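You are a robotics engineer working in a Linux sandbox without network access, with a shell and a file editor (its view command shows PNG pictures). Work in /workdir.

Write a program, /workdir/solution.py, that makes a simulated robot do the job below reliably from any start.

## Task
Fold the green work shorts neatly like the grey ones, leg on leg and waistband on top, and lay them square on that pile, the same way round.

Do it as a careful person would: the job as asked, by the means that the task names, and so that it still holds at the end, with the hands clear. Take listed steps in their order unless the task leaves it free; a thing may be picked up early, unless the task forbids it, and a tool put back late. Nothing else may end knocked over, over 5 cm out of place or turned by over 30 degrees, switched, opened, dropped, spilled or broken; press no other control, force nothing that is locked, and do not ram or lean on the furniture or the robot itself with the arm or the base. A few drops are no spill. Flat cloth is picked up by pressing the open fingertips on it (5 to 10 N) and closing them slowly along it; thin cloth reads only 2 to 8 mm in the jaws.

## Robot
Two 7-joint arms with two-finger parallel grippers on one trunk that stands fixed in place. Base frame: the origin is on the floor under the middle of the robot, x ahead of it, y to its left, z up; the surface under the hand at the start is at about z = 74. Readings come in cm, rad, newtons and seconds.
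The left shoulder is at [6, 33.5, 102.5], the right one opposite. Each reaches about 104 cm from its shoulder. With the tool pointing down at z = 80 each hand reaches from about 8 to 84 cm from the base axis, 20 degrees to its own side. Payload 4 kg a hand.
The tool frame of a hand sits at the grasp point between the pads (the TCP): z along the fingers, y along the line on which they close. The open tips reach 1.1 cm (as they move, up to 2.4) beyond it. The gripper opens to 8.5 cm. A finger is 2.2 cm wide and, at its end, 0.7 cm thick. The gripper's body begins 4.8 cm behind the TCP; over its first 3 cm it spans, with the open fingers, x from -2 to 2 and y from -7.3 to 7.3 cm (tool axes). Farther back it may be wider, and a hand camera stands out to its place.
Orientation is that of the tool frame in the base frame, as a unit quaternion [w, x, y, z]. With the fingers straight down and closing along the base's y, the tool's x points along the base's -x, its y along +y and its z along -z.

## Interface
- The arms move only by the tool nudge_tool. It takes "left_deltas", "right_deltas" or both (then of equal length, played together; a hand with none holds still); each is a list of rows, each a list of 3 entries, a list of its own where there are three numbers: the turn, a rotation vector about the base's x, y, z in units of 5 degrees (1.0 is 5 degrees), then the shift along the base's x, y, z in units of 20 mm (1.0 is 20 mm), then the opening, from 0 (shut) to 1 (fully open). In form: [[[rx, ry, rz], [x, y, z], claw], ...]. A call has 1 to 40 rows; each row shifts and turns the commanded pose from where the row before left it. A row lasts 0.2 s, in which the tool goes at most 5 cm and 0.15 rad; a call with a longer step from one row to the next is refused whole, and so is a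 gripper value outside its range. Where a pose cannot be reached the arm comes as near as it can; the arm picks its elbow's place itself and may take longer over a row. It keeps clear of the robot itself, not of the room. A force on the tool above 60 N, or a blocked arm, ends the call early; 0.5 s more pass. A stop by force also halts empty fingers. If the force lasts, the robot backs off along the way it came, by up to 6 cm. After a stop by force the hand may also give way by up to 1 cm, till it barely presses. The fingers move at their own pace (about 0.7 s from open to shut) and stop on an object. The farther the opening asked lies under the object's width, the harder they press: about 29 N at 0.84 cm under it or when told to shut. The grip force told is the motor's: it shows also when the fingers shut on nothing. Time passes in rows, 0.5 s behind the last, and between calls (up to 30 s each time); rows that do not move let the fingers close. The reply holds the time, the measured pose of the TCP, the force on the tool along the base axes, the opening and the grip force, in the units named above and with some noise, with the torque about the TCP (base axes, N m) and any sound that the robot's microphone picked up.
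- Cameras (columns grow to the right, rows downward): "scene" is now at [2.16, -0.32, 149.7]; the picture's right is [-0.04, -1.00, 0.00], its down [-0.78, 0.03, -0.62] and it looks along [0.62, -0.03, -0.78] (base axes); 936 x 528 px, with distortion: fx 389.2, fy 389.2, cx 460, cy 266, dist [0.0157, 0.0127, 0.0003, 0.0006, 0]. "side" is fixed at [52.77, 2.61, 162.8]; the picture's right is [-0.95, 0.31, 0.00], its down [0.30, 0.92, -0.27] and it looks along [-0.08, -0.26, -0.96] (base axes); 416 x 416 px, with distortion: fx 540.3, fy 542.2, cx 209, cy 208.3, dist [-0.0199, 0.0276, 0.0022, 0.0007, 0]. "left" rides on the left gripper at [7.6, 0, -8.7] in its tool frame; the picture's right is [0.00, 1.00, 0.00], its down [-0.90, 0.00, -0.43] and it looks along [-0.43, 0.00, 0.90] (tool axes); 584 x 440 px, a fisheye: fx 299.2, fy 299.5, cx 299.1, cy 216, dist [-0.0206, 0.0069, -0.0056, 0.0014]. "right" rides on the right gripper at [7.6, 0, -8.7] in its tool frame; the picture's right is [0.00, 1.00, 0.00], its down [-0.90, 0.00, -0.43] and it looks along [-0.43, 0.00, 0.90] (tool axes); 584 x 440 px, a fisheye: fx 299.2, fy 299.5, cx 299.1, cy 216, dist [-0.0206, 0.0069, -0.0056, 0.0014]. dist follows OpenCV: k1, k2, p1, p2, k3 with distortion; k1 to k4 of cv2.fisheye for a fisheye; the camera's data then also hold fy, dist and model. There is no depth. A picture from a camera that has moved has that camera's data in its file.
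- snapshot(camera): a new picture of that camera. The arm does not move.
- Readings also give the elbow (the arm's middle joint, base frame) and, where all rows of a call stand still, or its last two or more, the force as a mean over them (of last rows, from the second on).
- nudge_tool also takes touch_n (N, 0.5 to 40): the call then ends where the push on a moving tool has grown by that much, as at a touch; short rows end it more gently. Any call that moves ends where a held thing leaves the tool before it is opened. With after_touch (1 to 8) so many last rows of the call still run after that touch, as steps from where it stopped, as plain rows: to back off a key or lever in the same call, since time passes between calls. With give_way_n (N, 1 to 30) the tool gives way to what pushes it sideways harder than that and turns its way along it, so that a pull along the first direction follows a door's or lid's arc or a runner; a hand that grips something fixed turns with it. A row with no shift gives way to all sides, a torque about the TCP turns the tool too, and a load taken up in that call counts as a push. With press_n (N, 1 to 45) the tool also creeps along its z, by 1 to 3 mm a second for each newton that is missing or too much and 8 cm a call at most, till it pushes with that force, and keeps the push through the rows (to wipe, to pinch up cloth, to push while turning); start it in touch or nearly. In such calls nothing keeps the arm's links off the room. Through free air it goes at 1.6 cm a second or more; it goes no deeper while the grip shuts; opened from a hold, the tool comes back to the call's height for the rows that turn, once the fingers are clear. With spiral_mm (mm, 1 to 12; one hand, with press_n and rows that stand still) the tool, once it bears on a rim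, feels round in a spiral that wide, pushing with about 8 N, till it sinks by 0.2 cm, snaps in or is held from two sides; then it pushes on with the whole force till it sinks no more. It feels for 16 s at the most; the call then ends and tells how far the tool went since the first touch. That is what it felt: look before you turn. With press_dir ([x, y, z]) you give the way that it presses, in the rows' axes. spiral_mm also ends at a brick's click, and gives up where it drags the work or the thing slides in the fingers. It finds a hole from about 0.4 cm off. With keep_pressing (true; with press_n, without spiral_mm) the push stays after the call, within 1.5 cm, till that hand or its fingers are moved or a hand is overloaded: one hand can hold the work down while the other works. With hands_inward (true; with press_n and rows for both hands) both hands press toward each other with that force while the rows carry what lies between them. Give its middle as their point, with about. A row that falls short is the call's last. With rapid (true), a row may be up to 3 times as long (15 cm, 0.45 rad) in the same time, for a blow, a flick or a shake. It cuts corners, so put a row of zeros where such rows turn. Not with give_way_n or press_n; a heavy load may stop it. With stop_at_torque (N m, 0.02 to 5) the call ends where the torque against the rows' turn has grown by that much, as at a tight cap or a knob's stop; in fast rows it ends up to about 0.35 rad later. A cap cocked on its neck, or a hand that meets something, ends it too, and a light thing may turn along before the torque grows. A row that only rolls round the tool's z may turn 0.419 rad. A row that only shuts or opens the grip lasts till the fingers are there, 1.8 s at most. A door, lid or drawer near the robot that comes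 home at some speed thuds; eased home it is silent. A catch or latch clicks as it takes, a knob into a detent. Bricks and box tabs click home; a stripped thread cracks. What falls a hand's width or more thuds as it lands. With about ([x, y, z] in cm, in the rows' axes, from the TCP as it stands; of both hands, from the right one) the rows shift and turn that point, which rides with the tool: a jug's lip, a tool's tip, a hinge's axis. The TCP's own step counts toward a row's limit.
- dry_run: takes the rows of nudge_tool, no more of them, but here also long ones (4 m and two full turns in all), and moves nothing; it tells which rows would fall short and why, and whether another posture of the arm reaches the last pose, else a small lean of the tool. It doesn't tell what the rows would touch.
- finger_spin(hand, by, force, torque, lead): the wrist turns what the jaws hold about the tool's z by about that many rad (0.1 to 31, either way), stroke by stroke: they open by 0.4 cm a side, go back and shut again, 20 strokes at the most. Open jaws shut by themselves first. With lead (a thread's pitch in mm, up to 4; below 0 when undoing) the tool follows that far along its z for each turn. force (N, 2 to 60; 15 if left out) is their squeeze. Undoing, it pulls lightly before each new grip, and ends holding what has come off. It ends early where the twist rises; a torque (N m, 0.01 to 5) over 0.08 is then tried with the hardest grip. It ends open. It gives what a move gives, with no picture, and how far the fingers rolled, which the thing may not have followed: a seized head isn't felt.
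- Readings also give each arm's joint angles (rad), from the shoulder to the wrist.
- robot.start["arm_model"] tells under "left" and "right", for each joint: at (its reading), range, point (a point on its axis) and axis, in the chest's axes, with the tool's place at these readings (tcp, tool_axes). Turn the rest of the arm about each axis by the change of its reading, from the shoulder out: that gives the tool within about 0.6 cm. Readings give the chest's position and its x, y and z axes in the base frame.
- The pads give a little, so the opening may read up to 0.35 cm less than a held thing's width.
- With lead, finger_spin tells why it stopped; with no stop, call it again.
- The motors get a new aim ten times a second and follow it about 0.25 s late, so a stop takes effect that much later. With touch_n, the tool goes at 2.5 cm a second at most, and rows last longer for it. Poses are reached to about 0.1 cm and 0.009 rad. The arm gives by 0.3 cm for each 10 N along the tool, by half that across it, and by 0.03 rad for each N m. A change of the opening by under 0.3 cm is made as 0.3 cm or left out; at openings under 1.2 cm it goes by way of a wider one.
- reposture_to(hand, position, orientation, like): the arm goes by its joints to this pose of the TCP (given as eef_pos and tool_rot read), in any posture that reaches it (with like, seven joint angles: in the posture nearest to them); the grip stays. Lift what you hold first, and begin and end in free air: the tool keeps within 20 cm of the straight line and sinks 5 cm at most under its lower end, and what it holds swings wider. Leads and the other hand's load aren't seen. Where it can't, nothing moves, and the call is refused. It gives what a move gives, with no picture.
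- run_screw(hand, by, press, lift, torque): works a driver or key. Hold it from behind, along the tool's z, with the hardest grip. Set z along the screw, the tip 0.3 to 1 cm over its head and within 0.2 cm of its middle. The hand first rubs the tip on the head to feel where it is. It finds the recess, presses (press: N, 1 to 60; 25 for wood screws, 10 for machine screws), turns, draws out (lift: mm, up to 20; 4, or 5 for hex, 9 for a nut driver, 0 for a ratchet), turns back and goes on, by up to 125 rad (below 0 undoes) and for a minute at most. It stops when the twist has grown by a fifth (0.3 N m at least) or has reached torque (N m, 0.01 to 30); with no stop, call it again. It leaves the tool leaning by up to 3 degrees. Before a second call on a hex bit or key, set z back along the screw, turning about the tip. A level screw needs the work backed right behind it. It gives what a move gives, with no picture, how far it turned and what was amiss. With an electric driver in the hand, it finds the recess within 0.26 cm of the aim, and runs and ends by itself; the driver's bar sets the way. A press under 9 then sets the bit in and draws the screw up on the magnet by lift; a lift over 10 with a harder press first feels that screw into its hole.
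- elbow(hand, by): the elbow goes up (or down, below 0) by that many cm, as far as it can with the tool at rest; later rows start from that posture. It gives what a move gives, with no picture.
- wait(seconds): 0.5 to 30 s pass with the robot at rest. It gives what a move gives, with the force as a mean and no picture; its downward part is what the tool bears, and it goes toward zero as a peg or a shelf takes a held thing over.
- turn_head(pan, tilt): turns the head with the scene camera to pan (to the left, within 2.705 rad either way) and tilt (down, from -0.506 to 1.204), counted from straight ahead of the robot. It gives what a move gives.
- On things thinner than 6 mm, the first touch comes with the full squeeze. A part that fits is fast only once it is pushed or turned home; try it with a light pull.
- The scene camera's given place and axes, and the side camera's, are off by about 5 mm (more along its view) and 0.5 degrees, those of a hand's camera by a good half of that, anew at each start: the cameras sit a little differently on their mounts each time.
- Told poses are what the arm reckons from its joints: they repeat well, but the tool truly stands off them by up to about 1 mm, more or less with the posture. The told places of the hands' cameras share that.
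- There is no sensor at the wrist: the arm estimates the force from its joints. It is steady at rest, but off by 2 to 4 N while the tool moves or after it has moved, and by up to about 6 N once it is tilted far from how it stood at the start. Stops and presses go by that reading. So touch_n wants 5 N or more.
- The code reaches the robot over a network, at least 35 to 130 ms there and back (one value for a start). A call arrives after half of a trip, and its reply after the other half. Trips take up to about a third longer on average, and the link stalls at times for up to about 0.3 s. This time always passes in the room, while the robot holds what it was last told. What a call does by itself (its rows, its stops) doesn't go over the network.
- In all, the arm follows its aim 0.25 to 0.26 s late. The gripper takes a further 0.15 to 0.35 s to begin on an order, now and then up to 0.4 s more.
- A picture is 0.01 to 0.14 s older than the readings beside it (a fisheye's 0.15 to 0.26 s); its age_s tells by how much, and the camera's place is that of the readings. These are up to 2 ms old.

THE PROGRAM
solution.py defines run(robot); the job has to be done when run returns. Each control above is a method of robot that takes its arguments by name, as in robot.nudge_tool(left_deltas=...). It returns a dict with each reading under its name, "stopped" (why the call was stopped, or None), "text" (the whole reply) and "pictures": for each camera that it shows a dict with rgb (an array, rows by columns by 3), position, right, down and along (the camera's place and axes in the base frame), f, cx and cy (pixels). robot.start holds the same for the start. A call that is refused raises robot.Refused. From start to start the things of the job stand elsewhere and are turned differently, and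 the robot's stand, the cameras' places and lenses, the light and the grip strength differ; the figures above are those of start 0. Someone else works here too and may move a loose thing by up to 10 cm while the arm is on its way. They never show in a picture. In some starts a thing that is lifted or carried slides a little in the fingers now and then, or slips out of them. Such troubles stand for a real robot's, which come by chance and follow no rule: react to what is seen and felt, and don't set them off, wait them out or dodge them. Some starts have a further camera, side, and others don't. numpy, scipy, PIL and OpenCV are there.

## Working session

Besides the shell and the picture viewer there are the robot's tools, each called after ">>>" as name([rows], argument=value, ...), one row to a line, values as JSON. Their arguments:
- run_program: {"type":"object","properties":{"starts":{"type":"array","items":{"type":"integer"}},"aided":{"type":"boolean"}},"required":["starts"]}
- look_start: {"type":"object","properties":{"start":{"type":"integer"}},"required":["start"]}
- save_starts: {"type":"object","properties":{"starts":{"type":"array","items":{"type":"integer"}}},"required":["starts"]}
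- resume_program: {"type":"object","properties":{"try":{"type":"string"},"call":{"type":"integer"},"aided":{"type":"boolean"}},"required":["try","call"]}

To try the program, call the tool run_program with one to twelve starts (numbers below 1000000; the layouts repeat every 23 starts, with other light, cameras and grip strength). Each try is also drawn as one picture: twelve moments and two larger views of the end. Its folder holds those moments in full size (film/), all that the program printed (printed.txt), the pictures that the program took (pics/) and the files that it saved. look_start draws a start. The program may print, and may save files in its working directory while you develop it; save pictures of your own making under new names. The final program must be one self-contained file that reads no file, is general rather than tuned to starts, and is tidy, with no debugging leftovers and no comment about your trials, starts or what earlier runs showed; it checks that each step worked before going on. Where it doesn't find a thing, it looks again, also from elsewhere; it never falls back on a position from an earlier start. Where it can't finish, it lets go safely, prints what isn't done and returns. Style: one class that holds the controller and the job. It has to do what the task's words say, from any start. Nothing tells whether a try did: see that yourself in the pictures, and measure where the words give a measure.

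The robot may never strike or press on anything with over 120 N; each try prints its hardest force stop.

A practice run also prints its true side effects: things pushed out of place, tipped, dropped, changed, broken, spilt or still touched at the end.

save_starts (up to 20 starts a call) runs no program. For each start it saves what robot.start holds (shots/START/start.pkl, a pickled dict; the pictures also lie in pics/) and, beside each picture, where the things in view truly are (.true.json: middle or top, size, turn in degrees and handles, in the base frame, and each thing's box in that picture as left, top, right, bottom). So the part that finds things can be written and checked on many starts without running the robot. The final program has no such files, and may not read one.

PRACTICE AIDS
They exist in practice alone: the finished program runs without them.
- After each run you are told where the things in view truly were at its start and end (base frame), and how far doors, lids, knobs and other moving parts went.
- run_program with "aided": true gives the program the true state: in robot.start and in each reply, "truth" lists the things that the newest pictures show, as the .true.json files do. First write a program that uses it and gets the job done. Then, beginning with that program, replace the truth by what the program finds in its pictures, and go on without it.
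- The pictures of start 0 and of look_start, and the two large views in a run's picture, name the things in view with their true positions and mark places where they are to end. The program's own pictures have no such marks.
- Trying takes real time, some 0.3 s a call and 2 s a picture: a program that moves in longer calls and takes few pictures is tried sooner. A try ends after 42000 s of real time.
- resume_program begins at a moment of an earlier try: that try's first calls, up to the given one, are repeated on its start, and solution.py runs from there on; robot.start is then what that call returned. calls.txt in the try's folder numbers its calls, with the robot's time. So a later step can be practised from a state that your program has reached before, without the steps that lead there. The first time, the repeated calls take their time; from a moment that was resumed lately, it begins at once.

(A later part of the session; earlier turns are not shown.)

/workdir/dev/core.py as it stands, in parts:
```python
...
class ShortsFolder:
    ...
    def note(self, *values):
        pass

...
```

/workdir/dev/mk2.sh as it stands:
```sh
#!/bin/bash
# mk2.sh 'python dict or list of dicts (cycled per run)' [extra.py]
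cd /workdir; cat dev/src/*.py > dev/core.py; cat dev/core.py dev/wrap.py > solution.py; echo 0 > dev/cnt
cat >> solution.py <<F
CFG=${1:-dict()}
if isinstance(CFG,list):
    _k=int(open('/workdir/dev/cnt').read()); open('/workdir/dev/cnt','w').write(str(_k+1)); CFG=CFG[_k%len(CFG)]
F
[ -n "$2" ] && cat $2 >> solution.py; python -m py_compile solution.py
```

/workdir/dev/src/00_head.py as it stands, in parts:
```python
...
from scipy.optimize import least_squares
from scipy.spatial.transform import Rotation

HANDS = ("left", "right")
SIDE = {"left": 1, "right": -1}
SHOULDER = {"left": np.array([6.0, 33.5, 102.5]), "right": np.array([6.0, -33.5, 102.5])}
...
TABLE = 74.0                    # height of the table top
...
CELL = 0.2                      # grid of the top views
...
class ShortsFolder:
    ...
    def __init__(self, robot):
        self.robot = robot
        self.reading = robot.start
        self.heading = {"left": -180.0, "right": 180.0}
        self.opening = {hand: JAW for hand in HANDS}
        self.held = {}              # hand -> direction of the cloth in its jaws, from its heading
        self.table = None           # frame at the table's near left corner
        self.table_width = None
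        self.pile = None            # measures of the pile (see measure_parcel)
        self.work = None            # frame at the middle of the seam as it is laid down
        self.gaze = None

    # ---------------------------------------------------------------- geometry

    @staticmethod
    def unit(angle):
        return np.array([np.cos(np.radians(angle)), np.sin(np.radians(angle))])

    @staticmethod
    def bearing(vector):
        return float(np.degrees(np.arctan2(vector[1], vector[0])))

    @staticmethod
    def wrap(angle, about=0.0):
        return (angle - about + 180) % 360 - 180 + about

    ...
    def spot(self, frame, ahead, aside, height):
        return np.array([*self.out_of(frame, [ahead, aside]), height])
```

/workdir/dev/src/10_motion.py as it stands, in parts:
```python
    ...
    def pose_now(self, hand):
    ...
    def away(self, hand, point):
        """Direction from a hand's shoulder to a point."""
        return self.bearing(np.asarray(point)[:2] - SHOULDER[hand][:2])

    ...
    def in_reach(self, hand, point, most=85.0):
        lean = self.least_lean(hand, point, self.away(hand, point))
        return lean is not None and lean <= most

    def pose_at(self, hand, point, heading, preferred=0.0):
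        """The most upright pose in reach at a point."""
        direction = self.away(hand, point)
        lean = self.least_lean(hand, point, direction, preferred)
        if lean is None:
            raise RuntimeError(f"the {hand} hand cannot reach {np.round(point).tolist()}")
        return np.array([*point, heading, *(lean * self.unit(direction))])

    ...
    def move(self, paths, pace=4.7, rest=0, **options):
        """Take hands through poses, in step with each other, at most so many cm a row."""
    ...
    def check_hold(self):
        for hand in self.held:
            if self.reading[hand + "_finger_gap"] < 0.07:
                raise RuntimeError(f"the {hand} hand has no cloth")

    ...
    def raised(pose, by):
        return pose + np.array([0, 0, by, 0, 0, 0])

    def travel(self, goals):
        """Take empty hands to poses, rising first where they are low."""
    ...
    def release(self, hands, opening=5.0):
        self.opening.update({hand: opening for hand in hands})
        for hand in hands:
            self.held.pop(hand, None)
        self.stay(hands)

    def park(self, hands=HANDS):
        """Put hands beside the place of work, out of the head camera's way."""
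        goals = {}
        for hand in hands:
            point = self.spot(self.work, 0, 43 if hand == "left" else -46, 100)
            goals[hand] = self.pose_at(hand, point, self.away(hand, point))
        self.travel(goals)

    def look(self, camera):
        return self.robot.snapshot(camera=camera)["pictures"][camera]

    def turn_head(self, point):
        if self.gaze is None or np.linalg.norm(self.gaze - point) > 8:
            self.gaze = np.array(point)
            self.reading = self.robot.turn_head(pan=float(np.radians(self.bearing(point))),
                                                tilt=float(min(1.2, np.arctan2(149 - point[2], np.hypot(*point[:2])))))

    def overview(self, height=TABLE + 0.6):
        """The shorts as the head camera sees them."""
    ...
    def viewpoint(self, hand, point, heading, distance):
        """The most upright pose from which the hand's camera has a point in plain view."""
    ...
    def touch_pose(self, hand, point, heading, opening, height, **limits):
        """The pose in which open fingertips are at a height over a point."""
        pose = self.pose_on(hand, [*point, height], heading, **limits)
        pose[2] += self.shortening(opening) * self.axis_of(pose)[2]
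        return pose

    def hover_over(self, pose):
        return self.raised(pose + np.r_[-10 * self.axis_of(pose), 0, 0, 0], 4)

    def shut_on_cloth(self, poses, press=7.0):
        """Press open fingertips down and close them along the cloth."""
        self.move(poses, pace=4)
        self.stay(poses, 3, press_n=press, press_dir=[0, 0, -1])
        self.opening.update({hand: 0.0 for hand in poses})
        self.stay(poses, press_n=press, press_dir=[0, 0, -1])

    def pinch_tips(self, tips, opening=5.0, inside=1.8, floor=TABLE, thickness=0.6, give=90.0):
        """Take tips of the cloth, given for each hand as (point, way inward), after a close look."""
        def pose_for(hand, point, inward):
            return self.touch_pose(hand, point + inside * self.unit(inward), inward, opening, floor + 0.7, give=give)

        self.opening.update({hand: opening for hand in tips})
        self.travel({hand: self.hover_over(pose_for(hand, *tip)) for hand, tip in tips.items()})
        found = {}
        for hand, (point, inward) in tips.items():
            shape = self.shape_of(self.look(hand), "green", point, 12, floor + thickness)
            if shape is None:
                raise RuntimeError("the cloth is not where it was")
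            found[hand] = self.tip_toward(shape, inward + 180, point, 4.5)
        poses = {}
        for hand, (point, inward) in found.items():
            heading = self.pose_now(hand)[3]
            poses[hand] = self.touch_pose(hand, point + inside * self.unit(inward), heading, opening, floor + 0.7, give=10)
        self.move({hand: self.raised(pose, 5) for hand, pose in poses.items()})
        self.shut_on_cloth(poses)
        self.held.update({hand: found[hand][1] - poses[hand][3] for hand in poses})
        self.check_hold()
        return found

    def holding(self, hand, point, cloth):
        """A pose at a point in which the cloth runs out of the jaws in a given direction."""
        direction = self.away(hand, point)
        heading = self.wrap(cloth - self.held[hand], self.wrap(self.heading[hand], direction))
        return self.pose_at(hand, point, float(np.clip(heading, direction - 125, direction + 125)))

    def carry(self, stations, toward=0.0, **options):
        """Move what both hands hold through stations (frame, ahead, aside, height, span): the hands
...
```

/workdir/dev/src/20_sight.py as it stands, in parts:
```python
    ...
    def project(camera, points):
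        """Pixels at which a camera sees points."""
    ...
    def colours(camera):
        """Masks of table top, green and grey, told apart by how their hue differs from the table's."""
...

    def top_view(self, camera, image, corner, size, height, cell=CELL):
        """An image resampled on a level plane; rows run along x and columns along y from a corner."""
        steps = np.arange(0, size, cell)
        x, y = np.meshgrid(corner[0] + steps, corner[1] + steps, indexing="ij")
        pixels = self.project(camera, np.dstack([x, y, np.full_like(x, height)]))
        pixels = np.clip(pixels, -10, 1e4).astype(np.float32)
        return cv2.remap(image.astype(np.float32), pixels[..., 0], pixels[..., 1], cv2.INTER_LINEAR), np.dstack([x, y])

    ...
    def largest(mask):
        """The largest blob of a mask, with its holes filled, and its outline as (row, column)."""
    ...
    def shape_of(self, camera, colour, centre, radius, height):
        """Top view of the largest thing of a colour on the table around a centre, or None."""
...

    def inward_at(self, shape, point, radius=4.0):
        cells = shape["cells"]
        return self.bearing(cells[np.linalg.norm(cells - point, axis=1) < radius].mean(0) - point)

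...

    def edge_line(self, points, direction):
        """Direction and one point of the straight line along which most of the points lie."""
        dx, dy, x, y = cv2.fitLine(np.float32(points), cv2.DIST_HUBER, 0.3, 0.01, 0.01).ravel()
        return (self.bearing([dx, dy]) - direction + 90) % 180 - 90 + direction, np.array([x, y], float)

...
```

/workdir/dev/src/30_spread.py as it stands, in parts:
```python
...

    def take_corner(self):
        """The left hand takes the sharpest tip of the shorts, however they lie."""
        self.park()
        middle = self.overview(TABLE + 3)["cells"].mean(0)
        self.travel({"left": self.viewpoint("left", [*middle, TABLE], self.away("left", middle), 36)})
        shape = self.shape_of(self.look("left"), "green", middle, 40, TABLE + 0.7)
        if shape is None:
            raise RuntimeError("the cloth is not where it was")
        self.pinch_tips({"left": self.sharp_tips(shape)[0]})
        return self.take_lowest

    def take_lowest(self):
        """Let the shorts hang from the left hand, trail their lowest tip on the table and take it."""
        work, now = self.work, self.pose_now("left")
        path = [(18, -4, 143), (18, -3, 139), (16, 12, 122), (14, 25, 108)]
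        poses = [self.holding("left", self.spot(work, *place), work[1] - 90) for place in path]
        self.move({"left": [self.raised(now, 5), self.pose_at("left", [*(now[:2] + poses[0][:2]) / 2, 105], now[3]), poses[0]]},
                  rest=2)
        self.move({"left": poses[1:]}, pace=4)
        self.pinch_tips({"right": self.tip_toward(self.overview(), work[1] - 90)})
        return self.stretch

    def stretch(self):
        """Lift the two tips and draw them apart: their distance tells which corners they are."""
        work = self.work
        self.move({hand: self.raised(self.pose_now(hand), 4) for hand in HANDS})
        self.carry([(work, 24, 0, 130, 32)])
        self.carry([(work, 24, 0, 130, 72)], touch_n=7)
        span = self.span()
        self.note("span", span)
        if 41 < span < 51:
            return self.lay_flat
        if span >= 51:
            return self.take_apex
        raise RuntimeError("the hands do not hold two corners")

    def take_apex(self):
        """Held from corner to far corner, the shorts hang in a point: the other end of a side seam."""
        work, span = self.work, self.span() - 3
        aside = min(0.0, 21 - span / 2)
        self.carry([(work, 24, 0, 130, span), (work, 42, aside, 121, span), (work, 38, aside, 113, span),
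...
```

View /workdir/out/a.png

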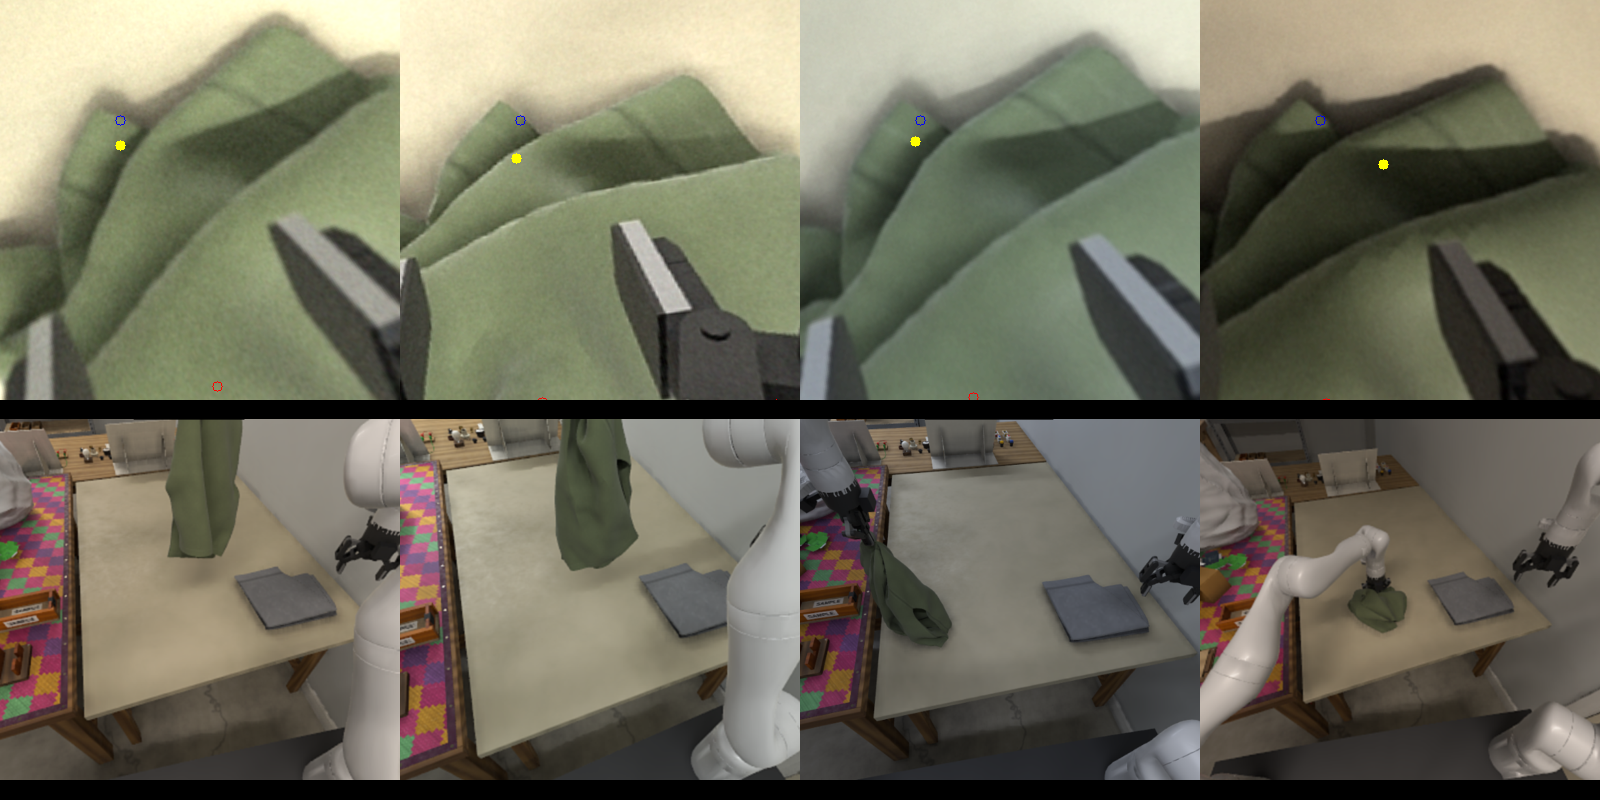

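```bash
cd /workdir && python - <<'E'
p='dev/src/20_sight.py'; s=open(p).read()
a=s.index("    def top_view("); b=s.index("    @staticmethod\n    def largest")
s=s[:a]+'''    def sample(self, camera, image, points):
        """An image's values at a grid of points in space."""
        pixels = np.clip(self.project(camera, points), -10, 1e4).astype(np.float32)
        return cv2.remap(image.astype(np.float32), pixels[..., 0], pixels[..., 1], cv2.INTER_LINEAR)

    def top_view(self, camera, image, corner, size, height, cell=CELL):
        """An image resampled on a level plane; rows run along x and columns along y from a corner."""
        steps = np.arange(0, size, cell)
        x, y = np.meshgrid(corner[0] + steps, corner[1] + steps, indexing="ij")
        return self.sample(camera, image, np.dstack([x, y, np.full_like(x, height)])), np.dstack([x, y])

'''+s[b:]
a=s.index("    def inward_at("); b=s.index("    def edge_line(")
s=s[:a]+'''    def tip_of(self, shape, direction=None, near=None, within=np.inf):
        """A sharp tip of a shape as (point, way inward): the one that stands out in a direction,
        the one near a point, or the sharpest of all."""
        edge, cells = shape["edge"], shape["cells"]
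        around = cKDTree(cells)
        score = -30 * around.query_ball_point(edge, 2.9, return_length=True) * CELL ** 2 / (np.pi * 2.9 ** 2)
        if direction is not None:
            score += edge @ self.unit(direction)
        if near is not None:
            distance = np.linalg.norm(edge - near, axis=1)
            if distance.min() > within:
                raise RuntimeError("the cloth is not where it was")
            score -= np.where(distance > within, np.inf, 0.7 * distance)
        point = edge[score.argmax()]
        return point, self.bearing(cells[around.query_ball_point(point, 3.0)].mean(0) - point)

    def silhouette(self):
        """The hanging shorts as the head camera sees them: cells as (way down from the hands, way
        to the left of their middle), in the upright plane through the hands."""
        tips = np.array([self.pose_now(hand)[:3] for hand in HANDS if hand in self.held])
        middle = tips.mean(0)
        across = self.bearing(tips[0] - tips[1]) if len(tips) == 2 else self.bearing(middle) + 90
        self.turn_head(middle - [0, 0, 32])
        camera, cell = self.look("scene"), 0.5
        down, aside = np.meshgrid(np.arange(-2, 80, cell), np.arange(-45, 45, cell), indexing="ij")
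        points = middle + np.dstack([aside[..., None] * self.unit(across), -down])
        mask, _ = self.largest(self.sample(camera, self.colours(camera)["green"], points) > 0.5)
        cells = np.column_stack([down[mask > 0], aside[mask > 0]])
        for offset in (tips[:, :2] - middle[:2]) @ self.unit(across):
            if (np.linalg.norm(cells - [0, offset], axis=1) < 16).sum() * cell ** 2 < 15:
                raise RuntimeError("the shorts have slipped from a hand")
        return cells

'''+s[b:]
open(p,'w').write(s)

p='dev/src/00_head.py'; s=open(p).read()
s=s.replace("from scipy.spatial.transform","from scipy.spatial import cKDTree\nfrom scipy.spatial.transform")
s=s.replace('SIDE = {','OTHER = {"left": "right", "right": "left"}\nSIDE = {')
s=s.replace("# hand -> direction of the cloth in its jaws, from its heading","# direction of the cloth in each hand's jaws from its heading; newest grip last")
open(p,'w').write(s)

p='dev/src/10_motion.py'; s=open(p).read()
a=s.index("    def pinch_tips("); b=s.index("    def holding(")
s=s[:a]+'''    def pinch_tips(self, tips, opening=5.0, inside=1.6, floor=TABLE, thickness=0.6, give=90.0):
        """Take tips of the cloth, given for each hand as (point, way inward), after a close look."""
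        def poses_for(limit):
            return {hand: self.touch_pose(hand, point + inside * self.unit(inward), inward, opening, floor + 0.7, give=limit)
                    for hand, (point, inward) in tips.items()}

        self.opening.update({hand: opening for hand in tips})
        for _ in range(3):
            self.travel({hand: self.hover_over(pose) for hand, pose in poses_for(give).items()})
            expected, tips = tips, {}
            for hand, (point, _) in expected.items():
                shape = self.shape_of(self.look(hand), "green", point, 16, floor + thickness)
                if shape is None:
                    raise RuntimeError("the cloth is not where it was")
                tips[hand] = self.tip_of(shape, near=point, within=9)
            self.note("tips", *[x for hand in tips for x in (expected[hand][0], *tips[hand])])
            if all(np.linalg.norm(tips[hand][0] - expected[hand][0]) < 3.5 for hand in tips):
                break
        poses = poses_for(give)
        for hand, pose in poses.items():
            if abs(pose[3] - self.heading[hand]) > 60:
                point, inward = tips[hand]
                poses[hand] = self.touch_pose(hand, point + inside * self.unit(inward), self.heading[hand], opening, floor + 0.7, give=30)
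        self.move({hand: self.raised(pose, 5) for hand, pose in poses.items()})
        self.shut_on_cloth(poses)
        self.held.update({hand: tips[hand][1] - poses[hand][3] for hand in poses})
        self.check_hold()
        return tips

'''+s[b:]
s=s.replace('''< 0.07:''','''< 0.09:''')
s=s.replace('''    def park(self, hands=HANDS):
        """Put hands beside the place of work, out of the head camera's way."""
        goals = {}
        for hand in hands:
            point = self.spot(self.work, 0, 43 if hand == "left" else -46, 100)
            goals[hand] = self.pose_at(hand, point, self.away(hand, point))
        self.travel(goals)
''','''    def park(self):
        """Put the empty hands beside the place of work, out of the head camera's way."""
        points = {hand: self.spot(self.work, 0, 45 * SIDE[hand], 100) for hand in HANDS if hand not in self.held}
        goals = {hand: self.pose_at(hand, point, self.away(hand, point)) for hand, point in points.items()
                 if np.linalg.norm(self.pose_now(hand)[:3] - point) > 3}
        if goals:
            self.travel(goals)
''')
open(p,'w').write(s)

p='dev/src/30_spread.py'; s=open(p).read()
a=s.index("    def take_corner(")
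s=s[:a]+'''    def take_corner(self):
        """The left hand takes the sharpest tip of the shorts, however they lie."""
        self.park()
        middle = self.overview(TABLE + 3)["cells"].mean(0)
        self.travel({"left": self.viewpoint("left", [*middle, TABLE], self.away("left", middle), 36)})
        shape = self.shape_of(self.look("left"), "green", middle, 40, TABLE + 0.7)
        if shape is None:
            raise RuntimeError("the cloth is not where it was")
        self.pinch_tips({"left": self.tip_of(shape)}, opening=4.2, inside=0.9)
        return self.take_lowest

    def hang(self, hand, aside):
        """Let the shorts hang from one hand; gives how far down they reach."""
        if OTHER[hand] in self.held:
            self.release([OTHER[hand]])
        self.park()
        now = self.pose_now(hand)
        ahead = next(ahead for ahead in range(32, -20, -2) if self.in_reach(hand, self.spot(self.work, ahead, aside, 146), 95))
        top = self.holding(hand, self.spot(self.work, ahead, aside, 146), self.work[1] - 90 * SIDE[hand])
        rise = self.pose_at(hand, [*(now[:2] + top[:2]) / 2, max(now[2] + 5, 108)], now[3])
        self.move({hand: [self.pose_at(hand, now[:3] + [0, 0, 5], now[3]), rise, top]}, rest=2)
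        return ahead, self.silhouette()[:, 0].max()

    def trail(self, hand, places):
        """Take one hand through places in the frame of work, with the cloth trailing behind it."""
        points = [self.spot(self.work, *place) for place in places]
        behind = self.bearing(points[0] - points[-1])
        self.move({hand: [self.holding(hand, point, behind) for point in points]}, pace=4.2)
        return behind

    def take_lowest(self):
        """Let the shorts hang from the newest grip, trail their lowest tip on the table and take it."""
        hand = list(self.held)[-1]
        start, end = (-14, 24) if hand == "left" else (14, -19)
        ahead, length = self.hang(hand, start)
        self.note("hang", hand, ahead, length)
        touch = min(TABLE + length + 3, 143)
        behind = self.trail(hand, [(ahead, start, touch), ((ahead + 10) / 2, (start + end) / 2, touch - 13),
                                   (8, end, max(touch - 34, 92))])
        self.pinch_tips({OTHER[hand]: self.tip_of(self.overview(), (behind + self.wrap(self.work[1] - 90 * SIDE[hand], behind)) / 2)})
        return self.stretch

    def stretch(self):
        """Draw the two tips apart: their distance and the way the shorts hang tell which corners they are."""
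        work = self.work
        self.move({hand: self.raised(self.pose_now(hand), 4) for hand in HANDS})
        self.carry([(work, 24, 0, 135, 32)])
        self.carry([(work, 24, 0, 135, 72)], touch_n=7)
        span, cells = self.span(), self.silhouette()
        depth = cells[:, 0].max()
        lowest = cells[cells[:, 0] > depth - 6, 1]
        self.note("span", span, "depth", depth, "lowest", lowest.mean(), np.ptp(lowest), "area", len(cells) / 4, "mid", cells.mean(0))
        if span > 55:
            if np.ptp(lowest) > 20:
                return self.take_waist
            return self.take_apex if lowest.mean() > 0 else self.hand_over
        if 42 < span < 51 and depth > 50:
            return self.lay_flat if lowest.mean() < 0 else self.hand_over
        return self.take_lowest

    def lay_roughly(self):
        work, span = self.work, self.span() - 3
        aside = min(0.0, 21 - span / 2)
        self.carry([(work, 24, 0, 133, span), (work, 42, aside, 121, span), (work, 38, aside, 113, span),
                    (work, 17, aside, 94, span), (work, 2, aside, 83, span)], pace=4.2)

    def take_apex(self):
        """Held by a waist corner (left) and the far hem corner, the shorts hang in a point: the other hem corner."""
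        self.lay_roughly()
        self.release(["right"])
        self.pinch_tips({"right": self.tip_of(self.overview(), self.work[1])}, opening=5.5, inside=1.8)
        return self.stretch

    def take_waist(self):
        """Held by both hem corners, the shorts hang with the waist down."""
        self.lay_roughly()
        self.release(["left"])
        self.pinch_tips({"left": self.tip_of(self.overview(), self.work[1] + 30)})
        return self.stretch

    def hand_over(self):
        """The right hand has a waist corner: lay it down for the left hand."""
        ahead, length = self.hang("right", -4)
        self.trail("right", [(ahead, -4, min(TABLE + length, 143)), (22, 12, 110), (14, 4, 92), (6, -10, TABLE + 1.5)])
        corner = self.pose_now("right")[:2]
        self.release(["right"])
        self.park()
        self.pinch_tips({"left": self.tip_of(self.overview(), near=corner, within=10)})
        return self.take_lowest

    def lay_flat(self):
        """Held by one side seam, the shorts hang open: trail them flat onto the table."""
        work, span = self.work, self.span() - 1.2
        self.carry([(work, 26, 0, 135, span), (work, 50, 0, 134, span)], rest=1)
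        self.carry([(work, 53, 0, 129, span), (work, 49, 0, 121, span), (work, 28, 0, 101, span),
                    (work, 12, 0, 86, span), (work, 3, 0, 78, span), (work, 0, 0, TABLE + 1.3, span)], pace=4.2)
        self.release(HANDS)
        self.park()
        self.overview()
        return None

'''
open(p,'w').write(s)
E
bash dev/mk2.sh "dict(until=150)"
```

```text
(no output)
```

>>> run_program(starts=[0,1,3,7,9,12], aided=true)

```text
start 0: the program ran to its end; ended at 62 s after 30 calls; force stops 0; side effects: ws shorts is still touched; picture: runs/034_start0/film.png
truly, at the start (base frame, cm): green shorts middle [58.8, -9.6, 77.3], its own corners (two of the hem, then the upper outer ends) [[53.9, -9.7, 74.1], [57.1, -21.0, 74.1], [68.1, -19.9, 74.4], [67.2, -4.8, 74.3]], the middle of its top edge [62.6, -16.6, 74.1], 19% lying open; notched end middle [48.2, 39.4, 82.5], turned -84.0 degrees; folded grey shorts middle [64.0, -49.4, 76.4], turned -83.0 degrees; folded grey shorts middle [62.3, -51.0, 74.8], turned -85.0 degrees; plain end middle [47.7, 44.2, 82.5], turned -84.0 degrees; sample box middle [66.5, 41.8, 82.6], turned -84.0 degrees
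truly, at the end (base frame, cm): green shorts middle [68.8, 19.4, 104.3], its own corners (two of the hem, then the upper outer ends) [[68.1, 24.6, 90.0], [67.1, 16.5, 74.1], [70.3, 24.6, 102.1], [68.8, 29.6, 133.4]], the middle of its top edge [67.8, 28.6, 113.6], 10% lying open

start 1: the program ran to its end; ended at 68 s after 33 calls; force stops 0; side effects: ws shorts is still touched; picture: runs/034_start1/film.png
truly, at the start (base frame, cm): green shorts middle [58.1, -19.5, 77.3], its own corners (two of the hem, then the upper outer ends) [[53.4, -18.3, 74.1], [53.3, -30.0, 74.1], [64.1, -32.0, 74.4], [67.5, -17.2, 74.3]], the middle of its top edge [59.8, -27.3, 74.1], 19% lying open; notched end middle [45.6, 30.6, 82.5], turned -91.0 degrees; sample box middle [64.1, 30.7, 82.6], turned -91.0 degrees; plain end middle [45.7, 35.4, 82.5], turned -91.0 degrees; folded grey shorts middle [50.2, -59.4, 76.4], turned -90.0 degrees; folded grey shorts middle [48.3, -60.9, 74.8], turned -92.0 degrees
truly, at the end (base frame, cm): green shorts middle [73.4, -21.2, 111.8], its own corners (two of the hem, then the upper outer ends) [[70.9, -9.6, 83.1], [68.4, -58.1, 125.7], [81.1, -20.5, 102.5], [79.2, 4.1, 124.6]], the middle of its top edge [78.3, -7.8, 111.3], 18% lying open

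start 3: the program ran to its end; ended at 107 s after 52 calls; force stops 0; side effects: none; picture: runs/034_start3/film.png
truly, at the start (base frame, cm): green shorts middle [58.3, -1.3, 77.3], its own corners (two of the hem, then the upper outer ends) [[53.4, -0.6, 74.1], [54.8, -12.3, 74.1], [65.8, -12.9, 74.4], [67.3, 2.1, 74.3]], the middle of its top edge [60.9, -8.8, 74.1], 19% lying open; notched end middle [47.0, 42.3, 82.5], turned -87.0 degrees; folded grey shorts middle [58.1, -47.2, 76.4], turned -86.0 degrees; plain end middle [46.7, 47.0, 82.5], turned -87.0 degrees; folded grey shorts middle [56.3, -48.8, 74.8], turned -88.0 degrees; sample box middle [65.4, 43.7, 82.6], turned -87.0 degrees
truly, at the end (base frame, cm): green shorts middle [63.8, 1.0, 74.7], its own corners (two of the hem, then the upper outer ends) [[41.0, -26.4, 74.5], [89.5, -11.2, 74.1], [74.6, 24.8, 75.2], [42.1, 18.9, 75.3]], the middle of its top edge [57.0, 18.7, 74.1], 76% lying open; notched end middle [47.0, 42.3, 82.5], turned -87.0 degrees; plain end middle [46.7, 47.0, 82.5], turned -87.0 degrees; sample box middle [65.4, 43.7, 82.6], turned -87.0 degrees; plywood back middle [47.2, 65.2, 81.1], turned -87.0 degrees; folded grey shorts middle [58.1, -47.2, 76.4], turned -86.0 degrees; folded grey shorts middle [56.3, -48.8, 74.8], turned -88.0 degrees; three-socket carton middle [70.3, 70.3, 82.9], turned -125.0 degrees; four-switch carton middle [62.9, 75.8, 81.5], turned 57.0 degrees

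start 7: the program ran to its end; ended at 126 s after 68 calls; force stops 0; side effects: ws shorts is still touched; picture: runs/034_start7/film.png
truly, at the start (base frame, cm): green shorts middle [63.3, -1.3, 77.3], its own corners (two of the hem, then the upper outer ends) [[58.6, 0.1, 74.1], [58.0, -11.6, 74.1], [68.7, -14.1, 74.4], [72.8, 0.4, 74.3]], the middle of its top edge [64.6, -9.2, 74.1], 18% lying open; folded grey shorts middle [65.0, -45.4, 76.4], turned -79.0 degrees; notched end middle [43.9, 42.3, 82.5], turned -80.0 degrees; folded grey shorts middle [63.4, -47.1, 74.8], turned -82.0 degrees; plain end middle [43.1, 47.0, 82.5], turned -80.0 degrees; sample box middle [62.0, 45.8, 82.6], turned -80.0 degrees
truly, at the end (base frame, cm): green shorts middle [69.4, -32.6, 109.5], its own corners (two of the hem, then the upper outer ends) [[69.8, -33.6, 132.8], [65.1, -27.8, 74.9], [78.7, -32.5, 109.6], [72.9, -32.4, 131.0]], the middle of its top edge [70.6, -28.5, 127.2], 10% lying open

start 9: the program ran to its end; ended at 162 s after 79 calls; force stops 0; side effects: ws shorts is still touched; picture: runs/034_start9/film.png
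truly, at the start (base frame, cm): green shorts middle [56.8, 3.2, 77.3], its own corners (two of the hem, then the upper outer ends) [[52.0, 2.5, 74.1], [56.5, -8.4, 74.1], [67.2, -6.0, 74.4], [64.7, 8.9, 74.3]], the middle of its top edge [61.4, -3.3, 74.1], 19% lying open; notched end middle [39.2, 41.8, 82.5], turned -77.0 degrees; plain end middle [38.2, 46.5, 82.5], turned -77.0 degrees; folded grey shorts middle [65.3, -44.5, 76.4], turned -76.0 degrees; folded grey shorts middle [63.8, -46.4, 74.8], turned -79.0 degrees; sample box middle [57.2, 46.3, 82.6], turned -77.0 degrees
truly, at the end (base frame, cm): green shorts middle [67.2, 0.9, 120.2], its own corners (two of the hem, then the upper outer ends) [[66.8, 31.8, 135.9], [68.2, -37.3, 134.4], [69.4, -12.8, 98.8], [67.4, 14.4, 99.0]], the middle of its top edge [62.4, 0.6, 100.9], 19% lying open

start 12: the program ran to its end; ended at 155 s after 74 calls; force stops 0; side effects: ws shorts is still touched; picture: runs/034_start12/film.png
truly, at the start (base frame, cm): green shorts middle [57.8, 3.8, 77.3], its own corners (two of the hem, then the upper outer ends) [[52.9, 3.4, 74.1], [56.8, -7.7, 74.1], [67.7, -5.9, 74.4], [65.9, 9.1, 74.3]], the middle of its top edge [62.0, -2.9, 74.1], 18% lying open; notched end middle [45.1, 42.5, 82.5], turned -81.0 degrees; plain end middle [44.3, 47.2, 82.5], turned -81.0 degrees; sample box middle [63.3, 45.7, 82.6], turned -81.0 degrees
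truly, at the end (base frame, cm): green shorts middle [64.5, 11.6, 81.4], its own corners (two of the hem, then the upper outer ends) [[53.4, 21.2, 110.7], [73.2, -16.3, 74.5], [79.1, -3.5, 74.4], [55.5, 20.5, 75.1]], the middle of its top edge [70.0, 10.1, 74.2], 29% lying open; folded grey shorts middle [65.3, -45.6, 76.4], turned -80.0 degrees; folded grey shorts middle [63.7, -47.2, 74.8], turned -82.0 degrees; notched end middle [45.1, 42.5, 82.5], turned -81.0 degrees; sample box middle [63.3, 45.7, 82.6], turned -81.0 degrees; plain end middle [44.3, 47.2, 82.5], turned -81.0 degrees
```

```bash
cd /workdir; cat > dev/lg.sh <<'E'
#!/bin/bash
# brief logs of a run: lg.sh 034 [starts]
r=$1; shift; ds=""; if [ $# -eq 0 ]; then ds=$(ls -d runs/${r}_*); else for s in $@; do ds="$ds runs/${r}_start$s"; done; fi
for d in $ds; do echo "#### $d"; python - $d/log.txt <<'P'
import sys,re
L=open(sys.argv[1]).read().split('\n'); out=''
for i,l in enumerate(L):
    if l.startswith('=='): out+='\n'+l.replace(' at call','')[3:]+':'
    elif l.startswith('   #'): out+=' |'+l[4:].replace(', ',',')
    elif l.startswith('!!') or 'Error' in l or 'File' in l or l=='END': out+='\n   '+l
    elif ' P ' in l and ' P ' not in L[min(i+1,len(L)-1)]: out+=' g='+'/'.join(re.findall(r'g([\d.]+)',l))
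    if re.match(r'  \d+ t=',l):
        t=re.sub(r'.*g[\d.]+ ','',l).strip()
        if t and 'changed by as much' not in t: out+=' <'+l.split()[0]+' '+t[:130]+'>'
print(out[1:])
P
done
E
chmod +x dev/lg.sh; dev/lg.sh 034
```

```text
#### runs/034_start0
survey 0 t=0: <2 2 t=7/6>
take_corner 3 t=7: <5 5 t=11/11> | tips [68.4,-3.7] [67.6,-3.9] -160.5 g=0.33
take_lowest 14 t=24: <16 16 t=31/147> | hang left 32 64.0 <19 19 t=36/185> | tips [73.0,-21.5] [73.6,-22.1] 138.1 g=0.48
stretch 26 t=50: <29 stopped in row 5 (right hand): the held thing left the tool; the commanded pose is now the measured one stopped in row 5 (right ha>
   !! FAIL the right hand has no cloth
   END
#### runs/034_start1
survey 0 t=0: <2 2 t=7/6>
take_corner 3 t=7: <5 5 t=12/12> | tips [68.2,-16.1] [68.2,-15.9] -170.6 g=0.41
take_lowest 14 t=26: <16 16 t=33/149> | hang left 32 67.0 <19 19 t=38/196> | tips [60.1,-24.4] [60.3,-25.4] 121.9 g=0.59
stretch 26 t=52: <30 30 t=66/436> | span 66.7 depth 45.5 lowest 14.0 8.0 area 1451.2 mid [15.4,6.2]
take_apex 31 t=66: <32 right hand out of reach, approached as far as the arm can: row 5 (row 5: joint 1 at its end (1 is at the shoulder); short by 1.8 c>
   !! FAIL a move fell 54 cm short (None)
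   END
#### runs/034_start12
survey 0 t=0: <2 2 t=7/6>
take_corner 3 t=7: <5 5 t=11/11> | tips [66.9,9.8] [66.7,10.2] -154.8 g=0.52
take_lowest 14 t=26: <16 16 t=33/156> | hang left 32 65.0 <19 19 t=38/193> | tips [74.1,-15.6] [73.5,-16.6] 131.3 g=0.36
stretch 26 t=51: <30 30 t=65/394> | span 68.4 depth 43.5 lowest 14.0 10.0 area 1491.8 mid [15.2,5.8]
take_apex 31 t=65: <34 34 t=74/466> | tips [84.5,-2.6] [84.3,-0.4] -160.6 g=0.36
stretch 41 t=87: <45 45 t=98/669> | span 48.7 depth 54.0 lowest 5.6 19.0 area 1736.2 mid [20.0,5.3]
hand_over 46 t=98: <50 50 t=109/741> <55 55 t=121/795> | tips [51.9,-12.4] [51.7,-13.8] 79.5 g=0.32
take_lowest 62 t=130: <64 64 t=137/874> | hang left 32 68.0 <67 67 t=142/919> | tips [74.3,-15.8] [72.9,-16.6] 96.2 g=0.48
stretch 74 t=155:
   END
#### runs/034_start3
survey 0 t=0: <2 2 t=7/6>
take_corner 3 t=7: <5 5 t=12/11> | tips [68.7,3.1] [67.9,3.3] -164.5 g=0.65
take_lowest 14 t=28: <16 16 t=35/167> | hang left 32 70.5 <19 19 t=40/203> | tips [67.3,-15.3] [66.3,-15.5] 126.5 g=0.87
stretch 26 t=51: <30 30 t=64/392> | span 61.3 depth 43.5 lowest 10.5 9.5 area 1437.0 mid [15.1,2.8]
take_apex 31 t=64: <34 34 t=72/462> | tips [81.9,-4.7] [81.7,-4.9] 179.2 g=0.76
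stretch 41 t=83: <45 45 t=93/635> | span 47.5 depth 56.0 lowest -1.7 5.5 area 1680.8 mid [21.0,6.3]
lay_flat 46 t=93: <51 51 t=106/714>
   END
#### runs/034_start7
survey 0 t=0: <2 2 t=7/5>
take_corner 3 t=7: <5 5 t=12/10> | tips [74.3,1.5] [66.9,5.5] -115.6 | tips [66.9,5.5] [68.3,6.7] 134.1 g=0.23
take_lowest 16 t=24: <18 18 t=30/139> | hang left 32 44.0 <21 21 t=37/187> | tips [64.1,-2.6] [62.9,-2.2] 140.1 g=0.36
stretch 28 t=47: <32 32 t=54/343> | span 34.9 depth 19.5 lowest 8.0 34.5 area 684.8 mid [7.7,3.4]
take_lowest 33 t=54: <37 37 t=64/443> | hang right 32 61.0 <40 40 t=70/492> | tips [73.7,13.8] [70.9,13.6] -97.9 g=0.23
stretch 47 t=80: <51 51 t=94/698> | span 63.8 depth 22.0 lowest -14.6 40.5 area 901.8 mid [7.3,-3.3]
take_waist 52 t=94: <55 55 t=103/768> | tips [60.5,2.4] [59.1,2.8] -168.3 g=0.43
stretch 62 t=114: <66 66 t=126/1000>
   !! FAIL the shorts have slipped from a hand
   END
#### runs/034_start9
survey 0 t=0: <2 2 t=7/6>
take_corner 3 t=7: <5 5 t=12/11> | tips [65.9,10.0] [65.3,10.0] -153.4 g=0.6
take_lowest 14 t=26: <16 16 t=33/160> | hang left 32 61.5 <19 19 t=39/198> | tips [75.9,-19.4] [76.5,-19.4] 147.9 g=0.29
stretch 26 t=51: <30 30 t=65/377> | span 70.9 depth 41.0 lowest 12.5 10.0 area 1435.2 mid [13.5,5.1]
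take_apex 31 t=65: <34 34 t=73/450> | tips [79.5,-5.0] [78.3,-4.4] 164.9 g=0.65
stretch 41 t=83: <45 45 t=93/624> | span 46.5 depth 53.0 lowest 1.9 19.0 area 1626.8 mid [20.5,4.3]
hand_over 46 t=93: <50 50 t=102/692> <55 55 t=114/746> | tips [48.3,-14.4] [47.9,-14.6] 64.4 g=0.36
take_lowest 62 t=124: <64 64 t=131/806> | hang left 32 68.5 <67 67 t=136/841> | tips [77.3,-4.6] [76.5,-5.0] 152.1 g=0.36
stretch 74 t=148: <78 78 t=162/1054> | span 67.2 depth 40.5 lowest 8.9 25.5 area 1526.5 mid [17.0,2.3]
take_waist 79 t=162:
   END
```

```bash
cd /workdir; grep -h -A3 -B3 "left the tool" runs/034_start0/log.txt | cut -c1-600; grep -h "joint 1" runs/034_start1/log.txt | cut -c1-600; f=""; for s in 3 9 12 7; do for x in runs/034_start$s/p*scene_stretch*; do f="$f r:$x"; done; done; python dev/top.py 5 0.22 25 95 -35 35 $f r:runs/034_start1/p*scene_stretch* runs/034_start3/p*lay_flat* r:runs/034_start3/p*lay_flat* r:runs/034_start7/p04* r:runs/034_start7/p05*
```

```text
== stretch at call 26 t=50
  27 t=51/290  l [52.6, 16.6, 113.4] F[0, 1, -3] g0.27 r [72.3, -21.1, 79.6] F[0, -1, -2] g0.45  
  28 t=54/312  l [67.2, 9.1, 136.6] F[-3, 2, -2] g0.27 r [67.2, -23.7, 136.9] F[-1, 2, -2] g0.45  
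  29 t=62/369  l [67.1, 28.1, 136.9] F[-3, 3, -2] g0.27 r [67.1, -42.8, 136.7] F[-2, 2, -1] g0.0 stopped in row 5 (right hand): the held thing left the tool; the commanded pose is now the measured one stopped in row 5 (right hand): the held thing left the tool; the commanded pose is now the measured one 
!! FAIL the right hand has no cloth
  30 snap p08 scene [[68.6, 26.1, 90.0], [67.0, 18.3, 74.1], [70.5, 26.0, 101.8], [68.8, 29.7, 133.5]] 136.1
END
  32 t=68/454  l [76.5, 5.6, 126.5] F[-2, 2, -2] g0.32 r [66.5, -56.8, 127.8] F[-1, 1, -2] g0.36  right hand out of reach, approached as far as the arm can: row 5 (row 5: joint 1 at its end (1 is at the shoulder); short by 1.8 cm and 0.0 rad) 
```

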